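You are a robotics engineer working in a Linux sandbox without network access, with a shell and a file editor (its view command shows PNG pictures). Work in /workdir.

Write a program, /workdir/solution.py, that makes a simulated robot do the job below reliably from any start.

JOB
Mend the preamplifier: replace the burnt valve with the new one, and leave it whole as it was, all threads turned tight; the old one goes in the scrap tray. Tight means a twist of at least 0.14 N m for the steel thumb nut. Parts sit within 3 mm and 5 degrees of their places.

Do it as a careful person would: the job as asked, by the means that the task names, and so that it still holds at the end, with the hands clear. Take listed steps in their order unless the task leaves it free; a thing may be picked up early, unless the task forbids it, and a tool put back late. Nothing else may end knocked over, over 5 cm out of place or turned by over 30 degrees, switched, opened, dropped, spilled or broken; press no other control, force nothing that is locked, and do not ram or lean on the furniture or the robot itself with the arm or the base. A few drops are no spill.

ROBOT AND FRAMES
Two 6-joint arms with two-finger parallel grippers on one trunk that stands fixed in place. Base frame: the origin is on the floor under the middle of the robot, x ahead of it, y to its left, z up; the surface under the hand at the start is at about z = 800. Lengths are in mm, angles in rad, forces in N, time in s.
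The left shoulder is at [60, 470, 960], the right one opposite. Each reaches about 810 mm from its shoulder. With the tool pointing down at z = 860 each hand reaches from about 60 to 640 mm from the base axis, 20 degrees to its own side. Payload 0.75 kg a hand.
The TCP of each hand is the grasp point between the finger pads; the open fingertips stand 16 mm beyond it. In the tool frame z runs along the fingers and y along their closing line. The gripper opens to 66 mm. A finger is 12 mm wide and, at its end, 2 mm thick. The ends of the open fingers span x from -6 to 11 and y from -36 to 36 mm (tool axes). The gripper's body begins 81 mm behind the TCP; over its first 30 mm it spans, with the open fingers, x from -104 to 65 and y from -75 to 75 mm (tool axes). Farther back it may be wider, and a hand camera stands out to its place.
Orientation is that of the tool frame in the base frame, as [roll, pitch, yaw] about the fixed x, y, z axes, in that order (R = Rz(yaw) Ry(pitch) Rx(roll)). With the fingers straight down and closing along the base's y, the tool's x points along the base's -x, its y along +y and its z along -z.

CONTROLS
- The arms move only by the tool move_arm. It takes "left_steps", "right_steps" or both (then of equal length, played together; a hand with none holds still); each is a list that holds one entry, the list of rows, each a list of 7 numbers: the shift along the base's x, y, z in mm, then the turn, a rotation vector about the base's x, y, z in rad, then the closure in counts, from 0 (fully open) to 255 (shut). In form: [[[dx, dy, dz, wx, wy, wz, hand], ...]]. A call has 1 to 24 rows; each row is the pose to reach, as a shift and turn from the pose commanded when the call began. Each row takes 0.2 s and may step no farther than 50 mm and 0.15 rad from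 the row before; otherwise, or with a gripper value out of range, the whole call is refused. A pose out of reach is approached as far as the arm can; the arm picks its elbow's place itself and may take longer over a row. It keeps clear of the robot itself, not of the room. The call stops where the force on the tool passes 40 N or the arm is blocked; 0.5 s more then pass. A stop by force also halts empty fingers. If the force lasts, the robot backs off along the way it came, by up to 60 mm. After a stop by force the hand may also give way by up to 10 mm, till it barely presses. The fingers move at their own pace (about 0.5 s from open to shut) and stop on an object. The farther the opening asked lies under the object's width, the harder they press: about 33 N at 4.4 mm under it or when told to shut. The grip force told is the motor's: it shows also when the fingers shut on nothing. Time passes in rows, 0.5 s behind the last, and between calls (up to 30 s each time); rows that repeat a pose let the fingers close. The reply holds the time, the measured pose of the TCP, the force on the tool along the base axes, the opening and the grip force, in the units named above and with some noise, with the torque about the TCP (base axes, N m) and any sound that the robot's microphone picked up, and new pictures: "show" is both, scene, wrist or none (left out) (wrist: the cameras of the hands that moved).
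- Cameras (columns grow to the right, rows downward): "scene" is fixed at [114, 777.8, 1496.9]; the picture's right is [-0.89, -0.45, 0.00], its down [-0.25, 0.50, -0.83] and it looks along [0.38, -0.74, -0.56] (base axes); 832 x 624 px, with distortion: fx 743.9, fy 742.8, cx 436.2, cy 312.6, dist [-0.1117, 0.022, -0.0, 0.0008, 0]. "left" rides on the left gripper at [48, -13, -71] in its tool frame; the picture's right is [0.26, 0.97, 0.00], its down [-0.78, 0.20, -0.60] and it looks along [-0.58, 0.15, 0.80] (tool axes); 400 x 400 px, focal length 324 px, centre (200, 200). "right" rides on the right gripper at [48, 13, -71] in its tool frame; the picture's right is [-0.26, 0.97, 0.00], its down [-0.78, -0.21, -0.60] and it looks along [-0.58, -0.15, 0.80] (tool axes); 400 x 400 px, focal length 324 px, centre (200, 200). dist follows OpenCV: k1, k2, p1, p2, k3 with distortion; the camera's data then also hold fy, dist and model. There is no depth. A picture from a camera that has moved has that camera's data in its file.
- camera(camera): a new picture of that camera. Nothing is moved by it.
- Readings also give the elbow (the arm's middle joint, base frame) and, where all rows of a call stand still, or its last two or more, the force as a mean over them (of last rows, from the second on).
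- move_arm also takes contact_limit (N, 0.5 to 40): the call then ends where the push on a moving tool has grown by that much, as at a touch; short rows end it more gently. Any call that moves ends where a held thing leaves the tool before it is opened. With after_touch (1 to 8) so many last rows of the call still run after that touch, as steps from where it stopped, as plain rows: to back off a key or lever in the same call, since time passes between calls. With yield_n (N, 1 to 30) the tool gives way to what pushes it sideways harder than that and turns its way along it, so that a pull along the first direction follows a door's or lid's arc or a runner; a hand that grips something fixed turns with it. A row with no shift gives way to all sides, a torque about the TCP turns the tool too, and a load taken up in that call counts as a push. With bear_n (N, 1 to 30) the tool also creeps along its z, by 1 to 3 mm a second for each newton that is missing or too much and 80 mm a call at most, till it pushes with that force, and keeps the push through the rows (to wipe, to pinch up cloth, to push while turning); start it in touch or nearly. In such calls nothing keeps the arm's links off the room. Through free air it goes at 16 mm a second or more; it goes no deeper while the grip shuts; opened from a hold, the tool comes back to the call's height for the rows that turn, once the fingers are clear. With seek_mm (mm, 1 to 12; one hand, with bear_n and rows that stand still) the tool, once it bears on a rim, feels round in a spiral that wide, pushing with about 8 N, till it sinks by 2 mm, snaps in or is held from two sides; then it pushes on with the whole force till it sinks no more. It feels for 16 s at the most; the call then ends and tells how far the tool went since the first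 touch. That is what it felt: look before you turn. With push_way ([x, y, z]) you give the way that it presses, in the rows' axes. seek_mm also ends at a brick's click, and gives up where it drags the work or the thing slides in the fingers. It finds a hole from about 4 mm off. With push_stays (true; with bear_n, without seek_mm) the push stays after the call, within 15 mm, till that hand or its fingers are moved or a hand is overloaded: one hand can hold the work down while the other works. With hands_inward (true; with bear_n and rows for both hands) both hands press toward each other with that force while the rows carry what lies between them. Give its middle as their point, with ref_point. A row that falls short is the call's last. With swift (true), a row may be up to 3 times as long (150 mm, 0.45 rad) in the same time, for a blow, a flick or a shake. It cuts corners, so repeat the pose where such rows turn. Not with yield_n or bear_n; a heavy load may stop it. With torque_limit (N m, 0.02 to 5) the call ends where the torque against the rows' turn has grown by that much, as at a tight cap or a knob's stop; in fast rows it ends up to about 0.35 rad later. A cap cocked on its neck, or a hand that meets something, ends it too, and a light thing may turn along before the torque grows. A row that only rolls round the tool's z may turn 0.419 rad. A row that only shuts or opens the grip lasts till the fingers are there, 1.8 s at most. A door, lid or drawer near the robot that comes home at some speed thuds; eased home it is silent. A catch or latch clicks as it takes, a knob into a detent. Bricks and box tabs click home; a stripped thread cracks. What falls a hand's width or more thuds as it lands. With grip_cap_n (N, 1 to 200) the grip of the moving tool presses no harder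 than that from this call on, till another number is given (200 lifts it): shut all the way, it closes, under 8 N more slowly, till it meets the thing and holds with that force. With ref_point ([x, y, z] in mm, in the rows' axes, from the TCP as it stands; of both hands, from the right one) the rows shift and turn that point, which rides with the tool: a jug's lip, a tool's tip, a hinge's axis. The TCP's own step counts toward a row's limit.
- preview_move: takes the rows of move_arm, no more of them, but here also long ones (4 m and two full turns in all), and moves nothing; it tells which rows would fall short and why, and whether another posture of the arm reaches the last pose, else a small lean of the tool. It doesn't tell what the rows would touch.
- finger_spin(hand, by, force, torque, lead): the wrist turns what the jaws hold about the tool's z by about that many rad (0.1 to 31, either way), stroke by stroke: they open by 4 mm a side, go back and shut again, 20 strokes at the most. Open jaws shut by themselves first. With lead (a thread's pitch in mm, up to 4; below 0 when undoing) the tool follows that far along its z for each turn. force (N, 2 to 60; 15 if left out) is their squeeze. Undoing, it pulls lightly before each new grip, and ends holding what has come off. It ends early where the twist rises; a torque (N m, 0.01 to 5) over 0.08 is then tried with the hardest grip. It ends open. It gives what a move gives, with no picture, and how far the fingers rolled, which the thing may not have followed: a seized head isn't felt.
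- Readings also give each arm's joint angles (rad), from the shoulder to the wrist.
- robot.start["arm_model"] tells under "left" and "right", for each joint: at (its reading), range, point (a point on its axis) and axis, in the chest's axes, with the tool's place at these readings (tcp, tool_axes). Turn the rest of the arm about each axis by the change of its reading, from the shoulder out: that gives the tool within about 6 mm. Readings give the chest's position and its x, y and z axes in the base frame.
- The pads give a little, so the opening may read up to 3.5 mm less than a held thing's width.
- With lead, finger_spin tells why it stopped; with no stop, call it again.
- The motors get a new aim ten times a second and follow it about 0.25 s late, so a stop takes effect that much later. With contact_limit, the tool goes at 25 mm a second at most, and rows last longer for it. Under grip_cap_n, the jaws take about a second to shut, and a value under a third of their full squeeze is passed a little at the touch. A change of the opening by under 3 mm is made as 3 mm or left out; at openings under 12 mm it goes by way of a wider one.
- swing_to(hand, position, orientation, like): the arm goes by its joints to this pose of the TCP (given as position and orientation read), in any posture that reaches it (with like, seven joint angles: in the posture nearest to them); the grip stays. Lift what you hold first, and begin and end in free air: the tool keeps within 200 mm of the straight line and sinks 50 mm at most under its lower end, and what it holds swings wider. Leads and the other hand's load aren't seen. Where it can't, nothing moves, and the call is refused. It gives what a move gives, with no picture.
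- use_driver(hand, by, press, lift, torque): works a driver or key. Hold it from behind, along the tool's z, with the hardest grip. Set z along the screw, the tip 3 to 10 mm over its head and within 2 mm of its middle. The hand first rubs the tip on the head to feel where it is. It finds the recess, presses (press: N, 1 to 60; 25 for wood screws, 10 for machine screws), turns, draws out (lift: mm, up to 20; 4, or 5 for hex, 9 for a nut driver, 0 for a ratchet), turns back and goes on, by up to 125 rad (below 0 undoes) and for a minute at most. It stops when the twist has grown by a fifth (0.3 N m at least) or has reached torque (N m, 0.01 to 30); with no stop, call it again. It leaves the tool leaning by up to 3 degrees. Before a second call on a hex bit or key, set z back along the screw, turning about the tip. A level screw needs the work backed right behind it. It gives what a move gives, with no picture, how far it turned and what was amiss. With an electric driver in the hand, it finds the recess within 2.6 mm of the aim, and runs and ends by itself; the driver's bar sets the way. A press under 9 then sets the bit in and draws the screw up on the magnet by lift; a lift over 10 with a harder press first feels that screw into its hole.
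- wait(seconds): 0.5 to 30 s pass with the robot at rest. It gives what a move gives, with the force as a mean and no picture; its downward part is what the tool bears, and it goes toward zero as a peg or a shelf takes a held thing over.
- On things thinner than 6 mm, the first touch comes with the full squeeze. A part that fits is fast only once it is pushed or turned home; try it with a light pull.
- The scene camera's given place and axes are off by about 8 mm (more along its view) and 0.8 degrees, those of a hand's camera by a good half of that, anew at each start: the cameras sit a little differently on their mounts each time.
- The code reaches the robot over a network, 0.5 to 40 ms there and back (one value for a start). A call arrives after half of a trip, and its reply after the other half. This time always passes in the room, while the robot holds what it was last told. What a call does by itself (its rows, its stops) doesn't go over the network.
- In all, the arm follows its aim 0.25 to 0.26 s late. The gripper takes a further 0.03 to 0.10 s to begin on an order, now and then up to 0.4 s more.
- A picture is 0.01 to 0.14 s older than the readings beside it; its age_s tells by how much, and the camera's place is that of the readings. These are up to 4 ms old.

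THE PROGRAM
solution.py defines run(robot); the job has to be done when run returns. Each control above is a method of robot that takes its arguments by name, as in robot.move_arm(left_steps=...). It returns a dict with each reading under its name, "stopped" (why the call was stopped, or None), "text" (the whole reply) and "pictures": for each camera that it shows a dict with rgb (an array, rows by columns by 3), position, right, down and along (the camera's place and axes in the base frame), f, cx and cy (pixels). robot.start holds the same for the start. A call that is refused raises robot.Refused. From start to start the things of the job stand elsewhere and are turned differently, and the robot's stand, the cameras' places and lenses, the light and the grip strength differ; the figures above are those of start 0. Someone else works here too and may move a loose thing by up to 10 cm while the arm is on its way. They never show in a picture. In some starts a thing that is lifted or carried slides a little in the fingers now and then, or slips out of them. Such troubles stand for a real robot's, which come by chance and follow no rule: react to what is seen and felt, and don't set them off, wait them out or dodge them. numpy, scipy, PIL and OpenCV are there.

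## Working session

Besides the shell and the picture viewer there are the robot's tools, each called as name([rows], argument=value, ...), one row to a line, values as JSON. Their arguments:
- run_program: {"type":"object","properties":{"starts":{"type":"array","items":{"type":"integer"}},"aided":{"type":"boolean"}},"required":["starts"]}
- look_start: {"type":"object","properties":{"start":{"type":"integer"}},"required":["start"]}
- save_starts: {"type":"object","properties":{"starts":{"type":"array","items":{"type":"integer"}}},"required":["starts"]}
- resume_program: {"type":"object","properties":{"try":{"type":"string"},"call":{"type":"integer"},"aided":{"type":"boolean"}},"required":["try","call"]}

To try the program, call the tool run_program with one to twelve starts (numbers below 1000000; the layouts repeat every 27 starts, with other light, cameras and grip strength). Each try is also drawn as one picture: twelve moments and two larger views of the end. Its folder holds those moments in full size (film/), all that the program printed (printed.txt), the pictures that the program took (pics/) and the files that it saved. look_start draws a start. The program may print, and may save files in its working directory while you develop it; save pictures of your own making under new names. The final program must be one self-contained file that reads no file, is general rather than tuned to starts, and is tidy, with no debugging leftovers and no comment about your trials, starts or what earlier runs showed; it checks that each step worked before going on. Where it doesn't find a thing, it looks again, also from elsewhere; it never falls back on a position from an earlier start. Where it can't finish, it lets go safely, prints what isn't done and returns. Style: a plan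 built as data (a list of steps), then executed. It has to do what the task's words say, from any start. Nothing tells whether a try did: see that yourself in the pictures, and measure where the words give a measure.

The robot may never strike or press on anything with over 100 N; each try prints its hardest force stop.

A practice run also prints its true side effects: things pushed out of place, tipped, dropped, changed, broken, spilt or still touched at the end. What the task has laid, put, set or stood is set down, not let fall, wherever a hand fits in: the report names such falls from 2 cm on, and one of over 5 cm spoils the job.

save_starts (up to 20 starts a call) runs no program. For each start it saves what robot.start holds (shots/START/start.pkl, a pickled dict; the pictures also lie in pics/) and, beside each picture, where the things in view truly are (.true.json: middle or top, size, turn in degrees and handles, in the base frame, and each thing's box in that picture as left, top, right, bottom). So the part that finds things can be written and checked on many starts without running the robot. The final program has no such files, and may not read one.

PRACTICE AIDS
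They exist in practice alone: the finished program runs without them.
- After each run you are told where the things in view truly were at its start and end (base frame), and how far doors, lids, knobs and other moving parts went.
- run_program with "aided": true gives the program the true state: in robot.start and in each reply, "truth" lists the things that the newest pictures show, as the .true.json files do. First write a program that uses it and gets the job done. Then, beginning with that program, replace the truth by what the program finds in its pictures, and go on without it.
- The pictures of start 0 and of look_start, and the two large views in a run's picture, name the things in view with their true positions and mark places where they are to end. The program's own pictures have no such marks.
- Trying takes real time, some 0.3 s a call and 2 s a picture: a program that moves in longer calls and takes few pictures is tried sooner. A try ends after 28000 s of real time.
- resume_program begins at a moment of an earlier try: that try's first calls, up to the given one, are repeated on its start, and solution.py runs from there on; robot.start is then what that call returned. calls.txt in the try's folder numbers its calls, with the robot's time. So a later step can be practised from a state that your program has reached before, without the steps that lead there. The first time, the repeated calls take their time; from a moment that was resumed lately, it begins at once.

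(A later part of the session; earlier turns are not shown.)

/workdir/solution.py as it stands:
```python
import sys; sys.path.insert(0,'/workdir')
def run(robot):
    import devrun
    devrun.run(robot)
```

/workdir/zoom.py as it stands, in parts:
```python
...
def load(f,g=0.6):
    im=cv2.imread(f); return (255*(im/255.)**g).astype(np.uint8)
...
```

run_program(starts=[19,0,6,18,13,24], aided=true)

```text
start 19: the program ran to its end; ended at 610 s after 431 calls; force stops 0; side effects: new valve is still touched; picture: runs/024_start19/film.png
truly, at the start (base frame, mm): valve guard middle [390.0, 165.0, 933.0], turned -90.0 degrees; tall valve middle [390.0, 215.0, 898.0], turned -90.0 degrees; tall valve middle [390.0, 115.0, 898.0], turned -90.0 degrees; new valve middle [310.0, -45.0, 846.0], turned 90.0 degrees; screening can middle [390.0, 165.0, 891.0], turned -90.0 degrees; steel thumb nut middle [390.0, 255.0, 949.0], turned -90.0 degrees; steel thumb nut middle [390.0, 75.0, 949.0], turned -90.0 degrees; burnt valve middle [390.0, 165.0, 889.0], turned -90.0 degrees; scrap tray top [440.0, -55.0, 819.0], turned 90.0 degrees; preamplifier chassis middle [414.0, 165.0, 884.0], turned -90.0 degrees; repair board middle [380.0, 195.0, 813.0], turned -90.0 degrees; scrap tray middle [440.0, -55.0, 828.0], turned 90.0 degrees; preamplifier leaflet middle [630.0, 330.0, 933.0], turned -90.0 degrees
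truly, at the end (base frame, mm): valve guard middle [407.0, 414.0, 823.0], turned -91.0 degrees; tall valve middle [388.0, 215.0, 898.0], turned -90.0 degrees; tall valve middle [388.0, 115.0, 898.0], turned -90.0 degrees; new valve middle [390.0, 166.0, 907.0], turned 90.0 degrees; screening can middle [289.0, 475.0, 845.0], turned -31.0 degrees; steel thumb nut middle [291.0, 355.0, 822.0], turned 37.0 degrees; steel thumb nut middle [294.0, 416.0, 822.0], turned 5.0 degrees; burnt valve middle [440.0, -50.0, 829.0], turned -33.0 degrees; preamplifier chassis middle [412.0, 165.0, 884.0], turned -90.0 degrees; repair board middle [380.0, 195.0, 813.0], turned -90.0 degrees; scrap tray middle [440.0, -55.0, 828.0], turned 90.0 degrees; preamplifier leaflet middle [630.0, 330.0, 933.0], turned -90.0 degrees; map sheet middle [350.0, -530.0, 800.0], its own corners [[455.0, -381.0, 800.0], [245.0, -381.0, 800.0], [245.0, -678.0, 800.0], [455.0, -678.0, 800.0]], 100% lying open; box tag middle [600.0, -410.0, 800.0], turned -86.0 degrees; box tag middle [600.0, -485.0, 800.0], turned -95.0 degrees; magnifying glass middle [585.0, -615.0, 809.0], turned 177.0 degrees
mishap 431 the new valve does not go onto its seat
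       ~~~~~~~~~~~~~^^^^^^^^^^^^
  File "/workdir/mend.py", line 1206, in landings
    raise Mishap(f"the {thing.name} does not go onto its seat")
mend.Mishap: the new valve does not go onto its seat

calls 431 time 609.9 real 727

start 0: the program ran to its end; ended at 357 s after 220 calls; force stops 0; side effects: guard nut is still touched; picture: runs/024_start0/film.png
truly, at the start (base frame, mm): valve guard middle [440.0, 115.0, 933.0], turned -90.0 degrees; tall valve middle [440.0, 165.0, 898.0], turned -90.0 degrees; tall valve middle [440.0, 65.0, 898.0], turned -90.0 degrees; new valve middle [360.0, -95.0, 846.0], turned 90.0 degrees; screening can middle [440.0, 115.0, 891.0], turned -90.0 degrees; steel thumb nut middle [440.0, 205.0, 949.0], turned -90.0 degrees; steel thumb nut middle [440.0, 25.0, 949.0], turned -90.0 degrees; burnt valve middle [440.0, 115.0, 889.0], turned -90.0 degrees; scrap tray top [450.0, -124.0, 819.0], turned 130.0 degrees; preamplifier chassis middle [464.0, 115.0, 884.0], turned -90.0 degrees; scrap tray middle [450.0, -124.0, 828.0], turned 130.0 degrees; repair board middle [430.0, 145.0, 813.0], turned -90.0 degrees
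truly, at the end (base frame, mm): valve guard middle [444.0, 115.0, 933.0], turned -90.0 degrees; tall valve middle [443.0, 164.0, 898.0], turned -90.0 degrees; tall valve middle [443.0, 64.0, 898.0], turned -90.0 degrees; screening can middle [443.0, 114.0, 891.0], turned -90.0 degrees; steel thumb nut middle [344.0, 305.0, 822.0], turned 37.0 degrees; steel thumb nut middle [443.0, 24.0, 954.0], turned 64.0 degrees; scrap tray top [450.0, -124.0, 819.0], turned 130.0 degrees; preamplifier chassis middle [468.0, 114.0, 884.0], turned -90.0 degrees; repair board middle [430.0, 145.0, 813.0], turned -90.0 degrees; scrap tray middle [450.0, -124.0, 828.0], turned 130.0 degrees; preamplifier leaflet middle [690.0, 281.0, 933.0], turned -88.0 degrees; map sheet middle [400.0, -580.0, 800.0], its own corners [[505.0, -431.0, 800.0], [295.0, -431.0, 800.0], [295.0, -728.0, 800.0], [505.0, -728.0, 800.0]], 100% lying open; booklet middle [650.0, -310.0, 803.0], turned -97.0 degrees; booklet middle [650.0, -310.0, 801.0], turned -86.0 degrees
mishap 220 stopped in row 7 (left hand): the held thing left the tool; the commanded pose is now the measured one
^^^^^^^
  File "/workdir/mend.py", line 1151, in work_nut
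    raise Mishap(stopped)
mend.Mishap: stopped in row 7 (left hand): the held thing left the tool; the commanded pose is now the measured one

calls 220 time 357.4 real 359

start 6: the program ran to its end; ended at 305 s after 182 calls; force stops 1, the hardest at 40 N; side effects: guard nut is still touched; picture: runs/024_start6/film.png
truly, at the start (base frame, mm): valve guard middle [390.0, 65.0, 933.0], turned -90.0 degrees; tall valve middle [390.0, 115.0, 898.0], turned -90.0 degrees; tall valve middle [390.0, 15.0, 898.0], turned -90.0 degrees; new valve middle [310.0, -145.0, 846.0], turned 90.0 degrees; screening can middle [390.0, 65.0, 891.0], turned -90.0 degrees; steel thumb nut middle [390.0, 155.0, 949.0], turned -90.0 degrees; steel thumb nut middle [390.0, -25.0, 949.0], turned -90.0 degrees; burnt valve middle [390.0, 65.0, 889.0], turned -90.0 degrees; scrap tray top [405.0, -128.0, 819.0], turned -164.0 degrees; preamplifier chassis middle [414.0, 65.0, 884.0], turned -90.0 degrees; repair board middle [380.0, 95.0, 813.0], turned -90.0 degrees; scrap tray middle [405.0, -128.0, 828.0], turned -164.0 degrees; preamplifier leaflet middle [647.0, 217.0, 933.0], turned -93.0 degrees
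truly, at the end (base frame, mm): valve guard middle [383.0, 62.0, 933.0], turned -90.0 degrees; tall valve middle [383.0, 112.0, 898.0], turned -90.0 degrees; tall valve middle [384.0, 12.0, 898.0], turned -90.0 degrees; screening can middle [383.0, 62.0, 891.0], turned -90.0 degrees; steel thumb nut middle [283.0, 257.0, 822.0], turned -83.0 degrees; steel thumb nut middle [384.0, -28.0, 954.0], turned -173.0 degrees; preamplifier chassis middle [408.0, 62.0, 884.0], turned -90.0 degrees; repair board middle [380.0, 95.0, 813.0], turned -90.0 degrees; preamplifier leaflet middle [647.0, 217.0, 933.0], turned -93.0 degrees; loan card middle [580.0, 500.0, 801.0], turned -180.0 degrees
mishap 182 stopped in row 9 (right hand): the force on the tool passed its limit at 40 N (the readings are from after the stop); the commanded pose is now the measured one
    raise Mishap(stopped)
mend.Mishap: stopped in row 9 (right hand): the force on the tool passed its limit at 40 N (the readings are from after the stop); the commanded pose is now the measured one

calls 182 time 305.0 real 287

start 18: the program ran to its end; ended at 268 s after 145 calls; force stops 1, the hardest at 40 N; side effects: amp chassis was pushed out of place; valve guard is still touched; guard nut is still touched; picture: runs/024_start18/film.png
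truly, at the start (base frame, mm): valve guard middle [390.0, 15.0, 933.0], turned -90.0 degrees; tall valve middle [390.0, 65.0, 898.0], turned -90.0 degrees; tall valve middle [390.0, -35.0, 898.0], turned -90.0 degrees; new valve middle [310.0, -195.0, 846.0], turned 90.0 degrees; screening can middle [390.0, 15.0, 891.0], turned -90.0 degrees; steel thumb nut middle [390.0, 105.0, 949.0], turned -90.0 degrees; steel thumb nut middle [390.0, -75.0, 949.0], turned -90.0 degrees; burnt valve middle [390.0, 15.0, 889.0], turned -90.0 degrees; scrap tray top [413.0, -198.0, 819.0], turned 71.0 degrees; preamplifier chassis middle [414.0, 15.0, 884.0], turned -90.0 degrees; repair board middle [380.0, 45.0, 813.0], turned -90.0 degrees; scrap tray middle [413.0, -198.0, 828.0], turned 71.0 degrees; preamplifier leaflet middle [644.0, 172.0, 933.0], turned -89.0 degrees
truly, at the end (base frame, mm): valve guard middle [346.0, 92.0, 934.0], turned -132.0 degrees; tall valve middle [379.0, 129.0, 898.0], turned -132.0 degrees; tall valve middle [313.0, 54.0, 898.0], turned -132.0 degrees; new valve middle [310.0, -195.0, 846.0], turned 90.0 degrees; screening can middle [346.0, 92.0, 891.0], turned -132.0 degrees; steel thumb nut middle [289.0, 204.0, 822.0], turned 142.0 degrees; steel thumb nut middle [286.0, 24.0, 953.0], turned 112.0 degrees; burnt valve middle [346.0, 92.0, 889.0], turned -132.0 degrees; scrap tray top [413.0, -198.0, 819.0], turned 71.0 degrees; preamplifier chassis middle [364.0, 76.0, 884.0], turned -132.0 degrees; repair board middle [380.0, 45.0, 813.0], turned -90.0 degrees; scrap tray middle [413.0, -198.0, 828.0], turned 71.0 degrees; preamplifier leaflet middle [644.0, 172.0, 933.0], turned -89.0 degrees; loan card middle [580.0, 450.0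, 801.0], turned -180.0 degrees
mishap 145 stopped in row 19 (right hand): the force on the tool passed its limit at 40 N (the readings are from after the stop); the commanded pose is now the measured one
   raise Mishap(stopped)
mend.Mishap: stopped in row 19 (right hand): the force on the tool passed its limit at 40 N (the readings are from after the stop); the commanded pose is now the measured one

calls 145 time 267.7 real 266

start 13: the program ran to its end; ended at 158 s after 87 calls; force stops 1, the hardest at 40 N; side effects: guard nut is still touched; picture: runs/024_start13/film.png
truly, at the start (base frame, mm): valve guard middle [490.0, 165.0, 933.0], turned -90.0 degrees; tall valve middle [490.0, 215.0, 898.0], turned -90.0 degrees; tall valve middle [490.0, 115.0, 898.0], turned -90.0 degrees; new valve middle [410.0, -45.0, 846.0], turned 90.0 degrees; screening can middle [490.0, 165.0, 891.0], turned -90.0 degrees; steel thumb nut middle [490.0, 255.0, 949.0], turned -90.0 degrees; steel thumb nut middle [490.0, 75.0, 949.0], turned -90.0 degrees; scrap tray top [504.0, -68.0, 819.0], turned 81.0 degrees; preamplifier chassis middle [514.0, 165.0, 884.0], turned -90.0 degrees; repair board middle [480.0, 195.0, 813.0], turned -90.0 degrees; scrap tray middle [504.0, -68.0, 828.0], turned 81.0 degrees; preamplifier leaflet middle [739.0, 309.0, 933.0], turned -90.0 degrees
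truly, at the end (base frame, mm): valve guard middle [473.0, 174.0, 934.0], turned -83.0 degrees; tall valve middle [467.0, 224.0, 898.0], turned -83.0 degrees; tall valve middle [479.0, 124.0, 898.0], turned -83.0 degrees; new valve middle [410.0, -45.0, 846.0], turned 90.0 degrees; screening can middle [473.0, 174.0, 891.0], turned -83.0 degrees; steel thumb nut middle [463.0, 263.0, 954.0], turned -104.0 degrees; steel thumb nut middle [483.0, 85.0, 949.0], turned -83.0 degrees; preamplifier chassis middle [497.0, 177.0, 884.0], turned -83.0 degrees; repair board middle [480.0, 195.0, 813.0], turned -90.0 degrees; preamplifier leaflet middle [739.0, 309.0, 933.0], turned -90.0 degrees; scrap tray middle [504.0, -68.0, 828.0], turned 81.0 degrees; map sheet middle [450.0, -530.0, 800.0], its own corners [[555.0, -381.0, 800.0], [345.0, -381.0, 800.0], [345.0, -678.0, 800.0], [555.0, -678.0, 800.0]], 100% lying open; loan card middle [680.0, 600.0, 801.0], turned -180.0 degrees
mishap 87 stopped in row 8 (left hand): the force on the tool passed its limit at 40 N (the readings are from after the stop); the commanded pose is now the measured one

    raise Mishap(stopped)
mend.Mishap: stopped in row 8 (left hand): the force on the tool passed its limit at 40 N (the readings are from after the stop); the commanded pose is now the measured one

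calls 87 time 158.2 real 160

start 24: the program ran to its end; ended at 6 s after 12 calls; force stops 0; side effects: none; picture: runs/024_start24/film.png
truly, at the start (base frame, mm): valve guard middle [490.0, 215.0, 933.0], turned -90.0 degrees; tall valve middle [490.0, 265.0, 898.0], turned -90.0 degrees; tall valve middle [490.0, 165.0, 898.0], turned -90.0 degrees; new valve middle [410.0, 5.0, 846.0], turned 90.0 degrees; screening can middle [490.0, 215.0, 891.0], turned -90.0 degrees; steel thumb nut middle [490.0, 305.0, 949.0], turned -90.0 degrees; steel thumb nut middle [490.0, 125.0, 949.0], turned -90.0 degrees; scrap tray top [404.0, -85.0, 819.0], turned -28.0 degrees; preamplifier chassis middle [514.0, 215.0, 884.0], turned -90.0 degrees; repair board middle [480.0, 245.0, 813.0], turned -90.0 degrees; map sheet middle [450.0, -480.0, 800.0], its own corners [[555.0, -331.0, 800.0], [345.0, -331.0, 800.0], [345.0, -628.0, 800.0], [555.0, -628.0, 800.0]], 100% lying open; scrap tray middle [404.0, -85.0, 828.0], turned -28.0 degrees
truly, at the end (base frame, mm): valve guard middle [490.0, 215.0, 933.0], turned -90.0 degrees; tall valve middle [490.0, 265.0, 898.0], turned -90.0 degrees; tall valve middle [490.0, 165.0, 898.0], turned -90.0 degrees; new valve middle [410.0, 5.0, 846.0], turned 90.0 degrees; screening can middle [490.0, 215.0, 891.0], turned -90.0 degrees; steel thumb nut middle [490.0, 305.0, 949.0], turned -90.0 degrees; steel thumb nut middle [490.0, 125.0, 949.0], turned -90.0 degrees; scrap tray top [404.0, -85.0, 819.0], turned -28.0 degrees; preamplifier chassis middle [514.0, 215.0, 884.0], turned -90.0 degrees; repair board middle [480.0, 245.0, 813.0], turned -90.0 degrees; map sheet middle [450.0, -480.0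, 800.0], its own corners [[555.0, -331.0, 800.0], [345.0, -331.0, 800.0], [345.0, -628.0, 800.0], [555.0, -628.0, 800.0]], 100% lying open; scrap tray middle [404.0, -85.0, 828.0], turned -28.0 degrees
mishap 12 the right camera does not show the fingers clearly
^^^^^^^
  File "/workdir/mend.py", line 830, in fit_mount
    raise Mishap(f"the {self.side} camera does not show the fingers clearly")
mend.Mishap: the right camera does not show the fingers clearly

calls 12 time 6.2 real 9
```

```bash
cd /workdir; sed -n '/STEP 1/,/MISHAP/p' runs/024_start13/trace.txt | cut -c1-170; sed -n '/STEP 2/,/MISHAP/p' runs/024_start18/trace.txt | cut -c1-170
```

```text
  29    54 STEP 1 take_off left nut
  32    62   sight left 0.75 392 [ 0.2  0.7 -0.9  0.1  0.1 -0. ] at [   3.2   90.3 1011. ]
  34    64   sight left 0.66 272 [ 0.  -0.3 -0.   0.   0.  -0.1] at [  2.2  87.9 975.6]
  36    66   trim [-0.2 -0.9 -3.4  0.1 -0.1 -0.1] -> [-0.7  0.3 -0.5  0.4  0.1 -0.1] 2 True
  40    71   trim [-0.1 -1.1  0.6 -0.1  0.1 -0.1] -> [-0.3  0.1  0.3 -0.   0.3 -0.1] 3 True
  41    72   take left nut left pinch [ -0.1  90.2 954.4] yaw -26 tilt 0 [ 4.1 -2.9  0.9] 31.0 [([490.0, 255.0, 949.0], -90.0, 0), ([490.0, 75.0, 949.0], -90.0, 0)]
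  43    76   roll 3.142 [  1.3  91.3 955. ] [-6.1  2.9 -0.8] twist 0.02 19.5 q6 1.568
  45    81   roll 3.142 [  0.4  90.5 955.6] [ 5.9 -3.2  3.5] twist -0.06 19.4 q6 1.567
  47    84   sight left 0.64 408 [ 1.5  0.1  0.8  0.  -0.2 -0.2] at [ -2.2  86.5 965.3]
  50    89   roll 3.142 [  0.8  90.9 954.5] [ 4.8 -2.9  0.1] twist -0.02 19.5 q6 1.58
  52    95   roll 3.142 [  1.2  92.1 955.1] [ 7.6 -4.2  0.5] twist 0.02 19.4 q6 1.569
  55   101   roll 3.142 [  0.7  91.6 956.5] [ 2.6 -0.9  0. ] twist -0.08 19.4 q6 1.576
  58   108   roll 3.142 [  0.5  91.7 956.6] [ 0.8  0.4 -0.4] twist -0.06 19.5 q6 1.585
  60   110   sight left 0.63 406 [ 1.  -0.2 -0.1  0.   0.  -0.3] at [ -2.7  86.8 965.1]
  63   116   roll 3.142 [ -0.  91. 957.] [ 3.8 -1.3 -1.5] twist -0.02 19.5 q6 1.589
  67   123   roll 3.142 [  0.2  90.8 957.7] [-6.8  3.   0.1] twist -0.03 19.5 q6 1.58
  69   129   roll 3.142 [  0.6  91.1 957.8] [-2.4  0.   3.8] twist -0.03 19.5 q6 1.569
  71   134   roll 3.142 [  0.7  91.1 957.9] [-0.8  0.8  4.2] twist -0.03 19.5 q6 1.571
  73   137   sight left 0.61 406 [ 0.7 -0.4  0.1 -0.  -0.  -0.4] at [ -1.3  85.3 966.8]
  77   143   roll 3.142 [  0.7  91.3 958.7] [-2.8  2.3 -0.6] twist -0.0 19.5 q6 1.587
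  78   144   pull 9 [  0.1  90.5 959.6] [-0.8 -1.  -8.6] 19.5
  79   145   pull 0 [  0.1  91.  959.1] [-10.9   5.2  -3.5] 19.5
  83   153   roll 3.142 [ -0.8  90.2 958.3] [-4.2  1.3  0. ] twist -0.02 19.5 q6 1.565
  84   154   pull 9 [ -2.7  88.  960.6] [-12.7   6.  -19.6] 19.5
  85   155   pull 14 [ -1.8  87.  962.3] [ -8.    2.1 -21.8] 19.5
  85   155   unscrew left nut left pinch [ -1.8  87.  962.3] yaw 59 tilt 1 [ -8.    2.1 -21.8] 19.5 
  86   156   lift left nut left pinch [ -8.2  81.6 970.7] yaw 58 tilt 2 [-16.5   4.8 -24.6] 19.5 
  87   158    ! stopped in row 8 (left hand): the force on the tool passed its limit at 40 N (the readings are from after the stop); the commanded pose is now the measure
  87   158 MISHAP stopped in row 8 (left hand): the force on the tool passed its limit at 40 N (the readings are from after the stop); the commanded pose is now the measu
  89   163 STEP 2 take_off right nut
  93   175   sight right 0.78 514 [-0.4 -0.9  0.5 -0.  -0.1  0.2] at [   2.2  -88.7 1012.5]
  95   176   sight right 0.69 248 [ 0.5  0.1 -0.   0.  -0.  -0. ] at [  2.4 -88.3 974.6]
  97   179   trim [ 0.7 -0.4 -4.4 -0.4  0.  -0.2] -> [ 0.2  0.5 -2.4 -0.2  0.  -0.1] 2 False
  99   181   take right nut right pinch [ -0.7 -90.4 955. ] yaw 51 tilt 0 [-2.5 -2.  -3.6] 30.9 [([289.0, 204.0, 822.0], 142.0, 0), ([390.0, -75.0, 949.0], -90.0, 0)]
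 101   185   roll 3.142 [ -0.6 -89.9 955.8] [5.8 6.9 2.8] twist -0.02 19.4 q6 -1.56
 104   192   roll 3.142 [  0.6 -90.4 954.6] [-0.9 -2.4  4.2] twist -0.07 19.4 q6 -1.576
 106   195   sight right 0.62 171 [-0.4  0.9  0.5  0.1 -0.   0.2] at [  3.3 -90.2 963.4]
 110   202   roll 3.142 [ -1.  -89.4 954.3] [-6.5 -7.8 -6.5] twist -0.03 19.4 q6 -1.588
 113   208   roll 3.142 [ -1.6 -89.  956.3] [-10.6 -11.5  -4.4] twist -0.03 19.4 q6 -1.573
 115   213   roll 3.142 [ -1.2 -89.  956.1] [-5.  -5.3  0.4] twist -0.04 19.4 q6 -1.568
 119   221   roll 3.142 [ -1.2 -89.2 955.9] [-2.3 -1.3 -4.2] twist -0.02 19.4 q6 -1.577
 121   224   sight right 0.57 174 [-0.2 -0.1 -0.   0.   0.   0.1] at [  5.2 -90.9 966.7]
 125   230   roll 3.142 [ -1.8 -89.  955.7] [-3.8 -3.6 -1.9] twist -0.03 19.4 q6 -1.581
 128   237   roll 3.142 [ -1.8 -89.4 957.5] [-11.9 -14.6 -11.8] twist 0.0 19.4 q6 -1.572
 132   245   roll 3.142 [ -1.3 -89.7 957.2] [-7.5 -8.6 -3.8] twist -0.01 19.4 q6 -1.577
 136   252   roll 3.142 [ -1.4 -89.5 958.1] [-3.7 -5.8 -0.8] twist -0.03 19.4 q6 -1.575
 138   255   sight right 0.53 170 [0. 0. 0. 0. 0. 0.] at [  3.7 -91.2 963.8]
 141   260   roll 3.142 [ -1.6 -89.6 959.6] [-12.2 -14.6 -12.6] twist -0.02 19.4 q6 -1.572
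 142   261   pull 9 [ -4.2 -86.9 963.9] [-12.8 -14.  -24.6] 19.4
 143   262   pull 14 [ -4.2 -85.1 967.4] [ -8.3  -9.7 -24.8] 19.4
 143   262   unscrew right nut right pinch [ -4.2 -85.1 967.4] yaw 146 tilt 1 [ -8.3  -9.7 -24.8] 19.4 
 144   263   lift right nut right pinch [ -5.8 -86.6 969. ] yaw 146 tilt 3 [-12.5 -15.3 -15.6] 19.4 
 145   268    ! stopped in row 19 (right hand): the force on the tool passed its limit at 40 N (the readings are from after the stop); the commanded pose is now the measu
 145   268 MISHAP stopped in row 19 (right hand): the force on the tool passed its limit at 40 N (the readings are from after the stop); the commanded pose is now the mea
```

```bash
cd /workdir; sed -n '/STEP 2/,/MISHAP/p' runs/024_start0/trace.txt | cut -c1-150; sed -n '/STEP 2/,/MISHAP/p' runs/024_start6/trace.txt | tail -12| cut -c1-150;  sed -n '/STEP 6/,/MISHAP/p' runs/024_start19/trace.txt | grep -v "pull -[12][02468]"| cut -c1-150
```

```text
 101   175 STEP 2 take_off right nut
 104   182   sight left 0.59 219 [-1.7 -1.4 -0.1 -0.1  0.   0. ] at [   0.6  -91.5 1012.5]
 106   183   sight left 0.62 196 [ 0.  -0.2 -0.  -0.   0.   0. ] at [  1.6 -90.9 973.8]
 108   185   trim [ 1.2 -0.4 -5.5  0.2 -0.2 -0.1] -> [-0.3 -0.4 -4.   0.2 -0.2 -0.2] 2 False
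 112   190   trim [-0.7 -1.3  4.4 -0.2 -0.2  0.1] -> [-0.6  0.1 -0.8  0.   0.1  0.1] 3 True
 113   190   take right nut left pinch [ -0.8 -89.9 953.7] yaw -48 tilt 12 [ 2.7 -2.1 -0.9] 31.0 [([344.0, 305.0, 822.0], 37.0, 0), ([440.0, 26.0, 949
 118   197   roll 2.094 [ -0.6 -88.9 956.4] [ 3.  -3.9  4.1] twist -0.06 20.2 q6 1.044
 123   206   roll 2.094 [  0.7 -89.8 954.1] [ 10.7 -14.4   7.8] twist -0.09 20.7 q6 1.051
 125   209   sight left 0.63 222 [-1.  -0.3 -1.3  0.3  0.2  0.2] at [ -0.5 -93.3 963.7]
 127   212   roll 2.094 [ -1.1 -89.6 956. ] [  9.8 -12.    3.3] twist -0.08 20.2 q6 1.054
 130   217   roll 2.094 [ -0.7 -90.  955.6] [-1.5 -0.3  1.1] twist -0.06 20.5 q6 1.049
 133   223   roll 2.094 [  0.2 -90.2 955.7] [-4.9  5.2  2.2] twist -0.12 20.5 q6 1.054
 136   229   roll 2.094 [  0.7 -90.1 954.2] [ 13.2 -16.9   7.7] twist -0.03 20.7 q6 1.064
 138   232   sight left 0.52 230 [0. 0. 0. 0. 0. 0.] at [ -0.2 -92.5 967.8]
 142   238   roll 2.094 [  1.3 -90.4 953.3] [ 12.7 -14.6   8.8] twist -0.11 20.7 q6 1.054
 145   244   roll 2.094 [  1.5 -90.5 953.6] [ 10.1 -10.7   6.3] twist -0.08 20.7 q6 1.049
 150   252   roll 2.094 [  0.2 -90.4 955.2] [-4.7  4.8 -2.1] twist -0.06 20.7 q6 1.058
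 153   258   roll 2.094 [ -0.5 -90.4 957.3] [ 4.  -7.3 -0.5] twist -0.05 20.5 q6 1.05
 155   261   sight left 0.53 252 [0. 0. 0. 0. 0. 0.] at [ -0.3 -91.  968.3]
 158   265   roll 2.094 [  0.6 -90.6 955.3] [  8.6 -13.    9.8] twist -0.06 20.7 q6 1.045
 160   271   roll 2.094 [  0.2 -90.8 955.3] [-1.6  1.6  3.3] twist -0.07 20.7 q6 1.05
 163   276   roll 2.094 [ -0.5 -90.6 956.9] [ 15.3 -18.3   3.8] twist -0.09 20.7 q6 1.053
 166   281   roll 2.094 [  1.  -90.5 956.2] [0.2 0.  3. ] twist -0.06 20.7 q6 1.051
 168   284   sight left 0.49 229 [0. 0. 0. 0. 0. 0.] at [ -0.3 -92.5 965.7]
 172   289   roll 2.094 [  0.8 -90.8 955.4] [ 6.4 -9.   5. ] twist -0.06 20.7 q6 1.045
 177   297   roll 2.094 [  0.3 -90.9 956.6] [ 3.  -3.4  2.8] twist -0.1 20.7 q6 1.06
 180   304   roll 2.094 [ -0.2 -90.5 955.2] [  8.6 -10.4  10. ] twist 0.02 19.6 q6 1.061
 181   304   pull 9 [ -0.3 -90.5 955.2] [ 14.4 -17.5   1.8] 19.6
 182   305   pull 0 [ -0.3 -90.4 955.3] [-1.6  2.4  0.9] 19.6
 186   312   roll 2.094 [ -0.4 -90.1 958.7] [  9.9 -12.2   8.3] twist -0.06 19.6 q6 1.043
 187   313   pull 9 [ -0.6 -90.1 958.8] [ 15.  -17.5   0.6] 19.6
 188   314   pull 0 [ -0.6 -89.9 958.7] [ 12.2 -13.7   7.4] 19.6
 190   316   sight left 0.56 248 [-1.2  0.8  0.1  0.   0.  -0.1] at [ -3.2 -91.  970.5]
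 194   322   roll 2.094 [  0.5 -88.5 958.5] [ 5.8 -6.4  9. ] twist -0.08 19.6 q6 1.037
 195   323   pull 9 [  0.4 -88.5 958.8] [ 15.6 -18.3  -0.3] 19.6
 196   324   pull 0 [  0.3 -88.3 958.8] [-1.1  1.8  0.4] 19.6
 200   330   roll 2.094 [ -0.2 -89.3 960. ] [-2.8  2.8 -0.4] twist -0.0 20.5 q6 1.046
 201   331   pull 9 [ -0.1 -89.6 960.1] [  8.1 -11.2  -0.1] 20.5
 202   332   pull 0 [ -0.1 -89.3 960.1] [0.4 0.2 1.8] 20.5
 207   340   roll 2.094 [  0.5 -89.6 956. ] [ 7.  -9.5 11.1] twist -0.03 19.6 q6 1.06
 208   340   pull 9 [  0.3 -89.7 956.2] [ 11.3 -13.   -3. ] 19.6
 209   341   pull 0 [  0.2 -89.5 956.1] [ 11.6 -12.6   8.1] 19.6
 212   347   roll 2.094 [ -1.6 -90.2 958.2] [ 11.1 -13.8   7.9] twist -0.02 20.7 q6 1.048
 213   348   pull 9 [ -1.7 -90.3 958.4] [ 14.7 -16.2  -2.1] 20.7
 214   349   pull 0 [ -1.7 -90.1 958.6] [ 3.5 -3.6 -0.1] 20.7
 216   352   sight left 0.56 248 [-0.  -0.3 -0.4  0.1  0.  -0. ] at [ -3.1 -93.3 972.1]
 220   357    ! stopped in row 7 (left hand): the held thing left the tool; the commanded pose is now the measured one
 220   357   roll 2.094 [  4.9 -88.4 967.4] [ 7.1 -7.9  4.1] twist 0.03 0.0 q6 0.801
 220   357 MISHAP stopped in row 7 (left hand): the held thing left the tool; the commanded pose is now the measured one
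 165   278   roll 2.094 [ -1.5 -89.2 958.2] [-3.  -5.   0.4] twist -0.04 20.8 q6 -1.052
 168   283   roll 2.094 [ -1.3 -89.  958.5] [ 9.  10.3 11. ] twist -0.07 19.5 q6 -1.053
 170   285   sight right 0.52 213 [0. 0. 0. 0. 0. 0.] at [  3.4 -90.1 965.4]
 173   290   roll 2.094 [ -1.4 -89.5 958.9] [-3.6 -6.1 -5.8] twist -0.03 20.4 q6 -1.055
 175   294   roll 2.094 [ -1.3 -90.  959.8] [-13.1 -17.8 -10.5] twist -0.06 21.0 q6 -1.052
 178   300   roll 2.094 [ -1.  -90.  959.1] [ -9.5 -13.1  -4.6] twist -0.06 19.5 q6 -1.048
 179   300   pull 9 [ -2.8 -88.5 961.5] [-10.9 -13.9 -21.5] 19.5
 180   301   pull 14 [ -4.5 -86.4 965.7] [ -4.3  -3.8 -19.8] 19.5
 180   301   unscrew right nut right pinch [ -4.5 -86.4 965.7] yaw 112 tilt 3 [ -4.3  -3.8 -19.8] 19.5 
 181   302   lift right nut right pinch [ -4.9 -90.  962.2] yaw 112 tilt 1 [-17.9 -24.  -19.7] 19.5 
 182   305    ! stopped in row 9 (right hand): the force on the tool passed its limit at 40 N (the readings are from after the stop); the commanded po
 182   305 MISHAP stopped in row 9 (right hand): the force on the tool passed its limit at 40 N (the readings are from after the stop); the commanded 
 270   433 STEP 6 put_on new valve
 274   445   thing 0.53 79 [ 1.8 -0.4 -0.  -0.   0.  -0. ]
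 276   447   thing 0.5 79 [ 0.3  0.1 -0.2 -0.   0.  -0. ]
 278   449   trim [-0.9  1.7 -7.   0.4  0.  -0. ] -> [-0.7  0.7 -4.5  0.4  0.1 -0. ] 2 False
 281   453   trim [-0.3 -0.2  1.7  0.2 -0.  -0.1] -> [-0.6  0.2  0.7  0.3  0.  -0.1] 2 True
 283   454   shut new valve left pinch [ -78.1 -210.8  856.1] yaw -60 tilt 0 [  9.8 -18.3   6.3] 19.1 
 283   454   take new valve left pinch [ -78.1 -210.8  856.1] yaw -60 tilt 0 [  9.8 -18.3   6.3] 19.1 [([310.0, -45.0, 846.0], 90.0, 0)]
 284   456   lift new valve left pinch [ -78.4 -210.6  870.1] yaw -60 tilt 0 [ 1.8 -2.  -6.6] 19.1 
 287   463   sight left 0.8 103 [-0.2  0.3  0.1 -0.  -0.   0.1] at [  0.6  -1.1 935.2]
 287   463   thing 0.54 47 [ 0.3  0.   0.5 -0.  -0.4 -0. ]
 289   464   sight left 0.76 90 [-0.1 -0.   0.1 -0.  -0.   0. ] at [  1.7  -1.5 922.4]
 289   464   thing 0.44 47 [ 0.2 -0.   0.6 -0.  -0.2 -0. ]
 289   464   hover new valve left pinch [  0.4   0.8 913.3] yaw -60 tilt 0 [1.4 0.  5.2] 19.1 
 301   477   trim [ 0.2  1.1 10.3 -0.2 -0.  -0.1] -> [ 0.6 -1.2  5.1 -0.2 -0.2 -0.3] 12 False
 302   479   land 12.1 [-0.  -1.1  5.3] [-8.9  7.2 10.6]
 305   482   trim [-1.4  1.4  4.3  0.5  0.6  0.1] -> [ 0.9 -1.   5.4 -0.2 -0.  -0.1] 2 True
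 306   484   land 12.4 [ 0.2 -1.2  4.1] [-8.9  7.5  9.6]
 310   488   trim [-0.   0.1  3.9  0.4  0.2  0.2] -> [ 0.8 -0.5  4.   0.2 -0.   0.3] 3 True
 311   490   land 11.0 [ 0.4 -1.3  4.3] [-7.8  5.5  9.4]
 314   492   sight left 0.71 89 [ 0.  0. -0. -0.  0.  0.] at [  2.6  -1.4 918.9]
 314   492   thing 0.52 46 [ 0.3 -0.   0.7 -0.   0.3 -0. ]
 317   495   trim [ 1.   1.3  6.8 -0.1  0.1  0. ] -> [ 0.7 -0.7  5.  -0.1 -0.1  0. ] 3 True
 318   497   land 12.0 [ 0.2 -1.2  5.5] [-4.6  4.  10.2]
 323   502   trim [-1.2  0.7  5.5  0.3  0.3 -0.1] -> [ 0.7 -1.   4.5 -0.2 -0.1 -0.1] 4 True
 324   504   land 11.5 [ 0.3 -1.3  5. ] [-3.5  3.6 12.4]
 326   506   trim [-0.7  0.5  4.6  0.2  0.3 -0.2] -> [ 0.5 -1.   4.7 -0.1 -0.  -0.3] 1 True
 327   508   land 11.7 [ 0.7 -1.6  4.9] [-3.7  2.4 12.3]
 330   510   sight left 0.68 84 [ 0.   0.   0.1 -0.  -0.   0. ] at [  1.3  -0.5 916.4]
 330   510   thing 0.53 47 [ 0.4  0.   0.8 -0.  -0.  -0. ]
 332   512   trim [-1.6  2.6  4.3  0.4  0.1  0.2] -> [ 0.3 -0.7  4.6  0.   0.   0.2] 2 True
 333   514   land 11.6 [ 0.6 -1.6  5.1] [-7.9  6.9 10.6]
 336   517   trim [0.1 1.2 4.1 0.3 0.3 0. ] -> [ 1.2 -0.5  5.6  0.   0.   0.1] 2 True
 337   518   land 12.6 [ 2.6 -0.7  7.6] [-5.9  5.3 14.1]
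 339   521   trim [-1.1  1.1  3.8  0.1  0.1  0.1] -> [ 0.2 -0.4  3.9  0.1  0.   0.1] 1 True
 340   522   land 10.9 [ 1.7 -0.5  6.9] [-7.5  5.7 12.8]
 352   533   sight left 0.75 82 [-0.1  0.  -0.  -0.   0.  -0. ] at [  0.9  -1.3 916.4]
 352   533   thing 0.37 46 [ 0.6  0.   1.  -0.   0.1  0. ]
 355   536   trim [ 0.   0.8  4.4  0.2  0.3 -0.4] -> [ 0.8 -0.8  4.   0.1  0.1 -0.8] 3 True
 356   538   land 11.0 [-0.6  0.8  5.4] [-6.6  5.1  9.2]
 368   548   sight left 0.77 74 [ 0. -0.  0. -0. -0.  0.] at [ -0.5  -0.7 917.3]
 368   548   thing 0.29 45 [ 0.6  0.   1.1 -0.   0.5  0. ]
 369   549   trim [-2.8  3.4  5.2  0.3  0.4  0. ] -> [ 0.5 -0.8  5.6 -0.   0.1 -0.2] 1 True
 370   551   land 12.6 [ 0.6 -1.4  4.4] [-5.6  5.4  8.7]
 382   561   sight left 0.82 88 [-0.1 -0.  -0.  -0.   0.   0. ] at [  0.4  -1.9 917.8]
 382   561   thing 0.34 46 [ 0.4  0.   0.6  0.  -0.   0. ]
 384   564   trim [-1.7 -0.2  5.7  0.1  0.2  0.2] -> [ 1.1 -0.4  4.8 -0.   0.   0.4] 2 True
 385   565   land 11.8 [0.5 1.7 2.9] [-0.9  0.5 10.8]
 397   576   sight left 0.74 84 [ 0.1  0.  -0.  -0.  -0.   0. ] at [  1.4  -0.4 916.2]
 397   576   thing 0.14 47 [ 0.2 -0.   0.3 -0.   0.1 -0. ]
 407   587   trim [0.4 3.1 4.1 0.1 0.5 0.1] -> [ 0.7 -1.   4.9 -0.2  0.2 -0.1] 10 True
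 408   588   land 11.9 [-1.1 -0.3  2.1] [-5.4  4.2  4.8]
 418   597   sight left 0.8 81 [ 0.1 -0.  -0.  -0.  -0.   0. ] at [ -2.2  -2.  917. ]
 418   597   thing 0.26 47 [-0.3 -0.  -0.5  0.  -0.2 -0. ]
 421   601   trim [-5.3  1.1  4.9  0.4  0.4 -0.2] -> [ 0.6 -0.5  5.5  0.1  0.1  0.1] 3 True
 422   602   land 12.5 [ 0.6  1.  -1. ] [-3.9  4.2  5.1]
 431   610   sight left 0.78 86 [ 0.1  0.1  0.  -0.  -0.   0. ] at [  1.9  -0.6 916.6]
 431   610   thing 0.13 47 [-0.1  0.  -0.1  0.  -0.1 -0. ]
 431   610 MISHAP the new valve does not go onto its seat
```

```bash
cd /workdir; ls runs/024_start19 runs/016_start19; grep -l snap runs/*/printed.txt runs/*/calls.txt runs/*/trace.txt 2>/dev/null; for r in 013 014 015 016 017; do echo == $r; grep -n -i -B6 -A4 snap runs/${r}_start19/printed.txt | cut -c1-220 | head -40; done
```

```text
runs/016_start19:
calls.txt
film
film.png
pics
printed.txt
solution.py
state_valve.pkl

runs/024_start19:
calls.txt
film
film.png
follow.pkl
ov
pics
printed.txt
send.pkl
solution.py
state_0.pkl
state_1.pkl
state_2.pkl
state_3.pkl
state_4.pkl
state_5.pkl
state_6.pkl
trace.txt
runs/018_start19/printed.txt
runs/019_start19/printed.txt
runs/022_start19/printed.txt
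runs/022_start19/trace.txt
== 013
== 014
== 015
== 016
== 017
```

```bash
cd /workdir; cat runs/018_start19/solution.py | head -60; cut -c1-200 runs/018_start19/printed.txt | head -60
```

```text
import sys; sys.path.insert(0,'/workdir')
from sk import *
def run(robot):
    robot,G,(L,R)=dev.load('/workdir/runs/016_start19/state_valve.pkl',robot)
    name='burnt valve'
    def st(tag,pic=False):
        tr=''
        if pic: r=robot.camera(camera='left'); tr=dev.truth(r,name)+dev.truth(r,'preamplifier chassis')
        print(tag,round(L.r['time_s']),L.tool()[:3,3],dev.wrench(L)[0],L.width,dev.extra(L.r),tr)
    P=inv(pose([3.4,0,0])); L.want=36; S=chassis(Shape())
    T=pose([0,0,905],ori(90))@P; L.go(T); L.trim(T); lean(L,0); L.grip(0,1); q=L.q; z=L.tool()[2,3]
    for F in range(7,40,3):
        L.press([0,0,F],q,rows=2)
        if L.tool()[2,3]>z+6 or L.r['stopped']: break
    p=L.tool()[2,3]
    L.go(pose([0,0,max(p+5,935)],ori(90))@P)
    L.go(pose([0,0,1010],ori(90))@P)
    setdown(L,-100,-110,815+43,0,st,40,high=1010)
    L.go(pose([-100,-110,990],ori(0)))
    name='new valve'
    for yaw,z in ((-60,930),(0,905),(60,930),(0,885)):
        L.go(pose([-80,-210,z],ori(yaw))); st('new',1)
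    dev.save('new',robot,G,[L,R])
    T=pose([-80,-210,863],ori(0))@P; L.go(T); L.trim(T); lean(L,0); L.grip(0,1); st('grip',1)
    L.go(pose([0,0,8])@T); st('lift',1); L.go(pose([0,0,60])@T); st('lift',1)
    L.go(pose([-80,-210,1020],ori(0))); L.go(pose([0,0,1020],ori(90))@P); L.look(S)
    T=pose([0,0,925],ori(90))@P; L.go(T); L.look(S); L.trim(T); st('over',1)
    dev.save('over',robot,G,[L,R])
    for z in (920,916,912,908,904): L.follow([L.solve(pose([0,0,z],ori(90))@P)]); st('down',1)
    q=L.q
    for F in range(9,30,3):
        L.press([0,0,-F],q,rows=2); st(f'push {F}',1)
        if 'click' in L.r['text']: break
    L.press([0,0,0]); st('relax',1); L.press([0,0,7]); st('tug',1); L.press([0,0,0]); L.grip(36,1); L.go(pose([0,0,960],ori(90))); st('end',1)
    dev.save('plugged',robot,G,[L,R])
over 395 [-101.5 -110.1  869.6] [-0.3 -0.2  3.9] 18.8 [] 
down 396 [-100.9 -110.8  857.3] [ 0.7 -1.6 10.5] 18.8 [] 
left 399 [-100.2 -110.5  904.4] [ 1.  -1.2 -7.1] 39.9 [] [([286.0, 53.0, 841.0], 179.0, 0), ([415.0, 165.0, 884.0], -90.0, 0)]
new 405 [ -80.8 -209.   929.3] [-10.5  21.6  -4.4] 39.9 [] [([310.0, -45.0, 846.0], 90.0, 0), ([415.0, 165.0, 884.0], -90.0, 0)]
new 409 [ -80.9 -210.4  900.1] [-2.7  4.9  0.2] 39.9 [] [([310.0, -45.0, 846.0], 90.0, 0), ([415.0, 165.0, 884.0], -90.0, 0)]
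new 413 [ -80.8 -211.1  931.6] [-3.3  5.1  0. ] 39.9 [] [([310.0, -45.0, 846.0], 90.0, 0), ([415.0, 165.0, 884.0], -90.0, 0)]
new 417 [ -80.1 -208.5  874. ] [ 3.7 -8.2  3.2] 39.9 [] [([310.0, -45.0, 846.0], 90.0, 0), ([415.0, 165.0, 884.0], -90.0, 0)]
STATE new call 295
grip 426 [ -75.2 -211.2  864.1] [  8.8 -16.6   1.1] 19.1 [] [([311.0, -46.0, 847.0], 90.0, 3), ([415.0, 165.0, 884.0], -90.0, 0)]
lift 427 [ -75.5 -210.   870.8] [ 6.1 -9.2 -5.2] 19.1 [] [([311.0, -45.0, 854.0], 90.0, 2), ([415.0, 165.0, 884.0], -90.0, 0)]
lift 428 [ -76.5 -209.9  924.9] [-11.2  21.6  -3.7] 19.1 [] [([310.0, -45.0, 908.0], 90.0, 3), ([415.0, 165.0, 884.0], -90.0, 0)]
 look left 0.43 102 [0. 0. 0. 0. 0. 0.] at [   2.2    3.3 1020.6]
 look left 0.77 57 [ 0.   0.2 -0.4  0.   0.   0. ] at [ -0.1   4.  925.3]
over 444 [ -0.7   4.4 924.7] [ 6.1 -5.3 -0.6] 19.1 [] [([389.0, 165.0, 907.0], 169.0, 1), ([415.0, 165.0, 884.0], -90.0, 0)]
STATE over call 319
down 444 [  0.1   3.6 918.9] [ 1.5 -1.4  3.7] 19.1 [] [([390.0, 164.0, 902.0], 169.0, 1), ([415.0, 165.0, 884.0], -90.0, 0)]
down 446 [ -0.2   3.6 915.9] [ 0.5 -1.7  4.4] 19.1 [] [([390.0, 164.0, 899.0], 169.0, 1), ([415.0, 165.0, 884.0], -90.0, 0)]
down 446 [  0.4   3.2 913. ] [ 1.3 -2.   5.1] 19.1 [] [([390.0, 164.0, 896.0], 169.0, 1), ([415.0, 165.0, 884.0], -90.0, 0)]
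down 447 [  0.3   3.3 911.4] [-0.5  0.5 10. ] 19.1 [] [([390.0, 164.0, 894.0], 169.0, 1), ([415.0, 165.0, 884.0], -90.0, 0)]
down 448 [  0.4   3.5 909.4] [-5.2  4.1 11.4] 19.1 [] [([390.0, 164.0, 893.0], 169.0, 1), ([415.0, 165.0, 884.0], -90.0, 0)]
push 9 449 [  0.4   3.5 909.3] [ 0.5 -0.6 11.5] 19.1 [] [([390.0, 164.0, 893.0], 169.0, 1), ([415.0, 165.0, 884.0], -90.0, 0)]
push 12 450 [  0.3   3.5 909.1] [-0.7  0.8 14. ] 19.1 [] [([390.0, 164.0, 892.0], 169.0, 1), ([415.0, 165.0, 884.0], -90.0, 0)]
push 15 451 [  0.2   3.8 909.2] [ 5.4 -4.7 17.4] 19.1 [] [([390.0, 164.0, 892.0], 169.0, 1), ([415.0, 165.0, 884.0], -90.0, 0)]
push 18 452 [  0.3   3.6 905.5] [ 7.1 -6.8 18.6] 19.1 ['heard: snap'] [([390.0, 165.0, 889.0], 169.0, 1), ([415.0, 165.0, 884.0], -90.0, 0)]
push 21 453 [  0.2   3.9 905.3] [ 5.7 -6.3 22. ] 19.1 [] [([390.0, 165.0, 889.0], 169.0, 0), ([415.0, 165.0, 884.0], -90.0, 0)]
push 24 454 [  0.4   4.  905.2] [ 7.1 -5.4 27.3] 19.1 [] [([390.0, 165.0, 888.0], 169.0, 0), ([415.0, 165.0, 884.0], -90.0, 0)]
push 27 455 [  0.3   4.  905.1] [ 6.4 -5.5 30.9] 19.1 [] [([390.0, 165.0, 888.0], 169.0, 0), ([415.0, 165.0, 884.0], -90.0, 0)]
relax 456 [  0.1   4.  905.5] [-0.9 -1.3 -1.2] 19.1 [] [([390.0, 165.0, 888.0], 169.0, 0), ([415.0, 165.0, 884.0], -90.0, 0)]
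tug 457 [ -0.    3.9 905.7] [ -3.6   3.2 -12. ] 19.1 [] [([390.0, 165.0, 889.0], 169.0, 0), ([415.0, 165.0, 884.0], -90.0, 0)]
end 460 [ -0.5  -0.4 959.6] [ 2.  -1.5 -6.5] 36.0 [] [([390.0, 165.0, 889.0], 169.0, 0), ([415.0, 165.0, 884.0], -90.0, 0)]
STATE plugged call 351
```

```bash
cd /workdir; ls runs/024_start19/pics | tail -30 | tr '\n' ' '; ls runs/024_start19/ov | tail -30 | tr '\n' ' '; cat zoom.py
```

```text
288_right.json 288_right.png 302_right.json 302_right.png 310_right.json 310_right.png 314_left.json 314_left.png 317_left.json 317_left.png 328_left.json 328_left.png 330_left.json 330_left.png 356_left.json 356_left.png 373_left.json 373_left.png 396_left.json 396_left.png 412_left.json 412_left.png 427_left.json 427_left.png 442_left.json 442_left.png 464_left.json 464_left.png 477_left.json 477_left.png 0287.pkl 0287_amp.jpg 0287_thing.jpg 0289.pkl 0289_amp.jpg 0289_thing.jpg 0314.pkl 0314_amp.jpg 0314_thing.jpg 0330.pkl 0330_amp.jpg 0330_thing.jpg 0352.pkl 0352_amp.jpg 0352_thing.jpg 0368.pkl 0368_amp.jpg 0368_thing.jpg 0382.pkl 0382_amp.jpg 0382_thing.jpg 0397.pkl 0397_amp.jpg 0397_thing.jpg 0418.pkl 0418_amp.jpg 0418_thing.jpg 0431.pkl 0431_amp.jpg 0431_thing.jpg import cv2,numpy as np,sys
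def load(f,g=0.6):
    im=cv2.imread(f); return (255*(im/255.)**g).astype(np.uint8)
if __name__=='__main__':
    out=sys.argv[1]; k=float(sys.argv[2]); cols=int(sys.argv[3]); ims=[]
    for a in sys.argv[4:]:
        f,*r=a.split(':'); im=load(f)
        if r:
            x0,y0,x1,y1=map(int,r[0].split(',')); im=im[y0:y1,x0:x1]
        im=cv2.resize(im,None,fx=k,fy=k,interpolation=cv2.INTER_CUBIC)
        cv2.putText(im,f.split('/')[-1],(5,15),0,.5,(0,255,255),1); ims.append(im)
    H=max(i.shape[0] for i in ims); W=max(i.shape[1] for i in ims)
    ims=[cv2.copyMakeBorder(i,0,H-i.shape[0],0,W-i.shape[1],0) for i in ims]
    while len(ims)%cols: ims.append(ims[0]*0)
    cv2.imwrite(out,np.vstack([np.hstack(ims[i:i+cols]) for i in range(0,len(ims),cols)]))
```

```bash
cd /workdir; cat > t27.py <<'E'
import pickle,sys,glob,numpy as np
np.set_printoptions(precision=1,suppress=True,linewidth=220)
for f in sorted(glob.glob(f'runs/{sys.argv[1]}/ov/*.pkl')):
    n,cam,guess,fr,side,w,mount,held,ne,pics,truth=pickle.load(open(f,'rb'))
    if int(sys.argv[2])<=n<=int(sys.argv[3]):
        T=truth if isinstance(truth,list) else truth['things']
        print(n,held,[(t['name'][:9],t['centre'],t['yaw'],t['tilt']) for t in T if any(k in t['name'] for k in sys.argv[4:]) and 'centre' in t])
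E
python3 t27.py 024_start19 270 440 'new valve' chassis; python3 zoom.py v/a.png 1.6 3 runs/024_start19/pics/{317,330,373,412,442,477}_left.png:90,20,310,240
```

```text
274 False [('new valve', [310.0, -45.0, 846.0], 90.0, 0), ('preamplif', [412.0, 165.0, 884.0], -90.0, 0)]
276 False [('new valve', [310.0, -45.0, 846.0], 90.0, 0), ('preamplif', [412.0, 165.0, 884.0], -90.0, 0)]
287 True [('new valve', [389.0, 165.0, 916.0], 90.0, 1), ('preamplif', [412.0, 165.0, 884.0], -90.0, 0)]
289 True [('new valve', [390.0, 165.0, 903.0], 90.0, 0), ('preamplif', [412.0, 165.0, 884.0], -90.0, 0)]
314 True [('new valve', [390.0, 165.0, 900.0], 91.0, 3), ('preamplif', [413.0, 165.0, 884.0], -90.0, 0)]
330 True [('new valve', [389.0, 167.0, 897.0], 91.0, 5), ('preamplif', [413.0, 165.0, 884.0], -90.0, 0)]
352 True [('new valve', [389.0, 166.0, 899.0], 92.0, 3), ('preamplif', [413.0, 165.0, 884.0], -90.0, 0)]
368 True [('new valve', [388.0, 166.0, 901.0], 93.0, 1), ('preamplif', [412.0, 165.0, 884.0], -90.0, 0)]
382 True [('new valve', [389.0, 165.0, 903.0], 94.0, 4), ('preamplif', [412.0, 165.0, 884.0], -90.0, 0)]
397 True [('new valve', [390.0, 166.0, 902.0], 93.0, 4), ('preamplif', [412.0, 165.0, 884.0], -90.0, 0)]
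418 True [('new valve', [386.0, 164.0, 906.0], 92.0, 24), ('preamplif', [412.0, 165.0, 884.0], -90.0, 0)]
431 True [('new valve', [390.0, 166.0, 907.0], 90.0, 30), ('preamplif', [412.0, 165.0, 884.0], -90.0, 0)]
```

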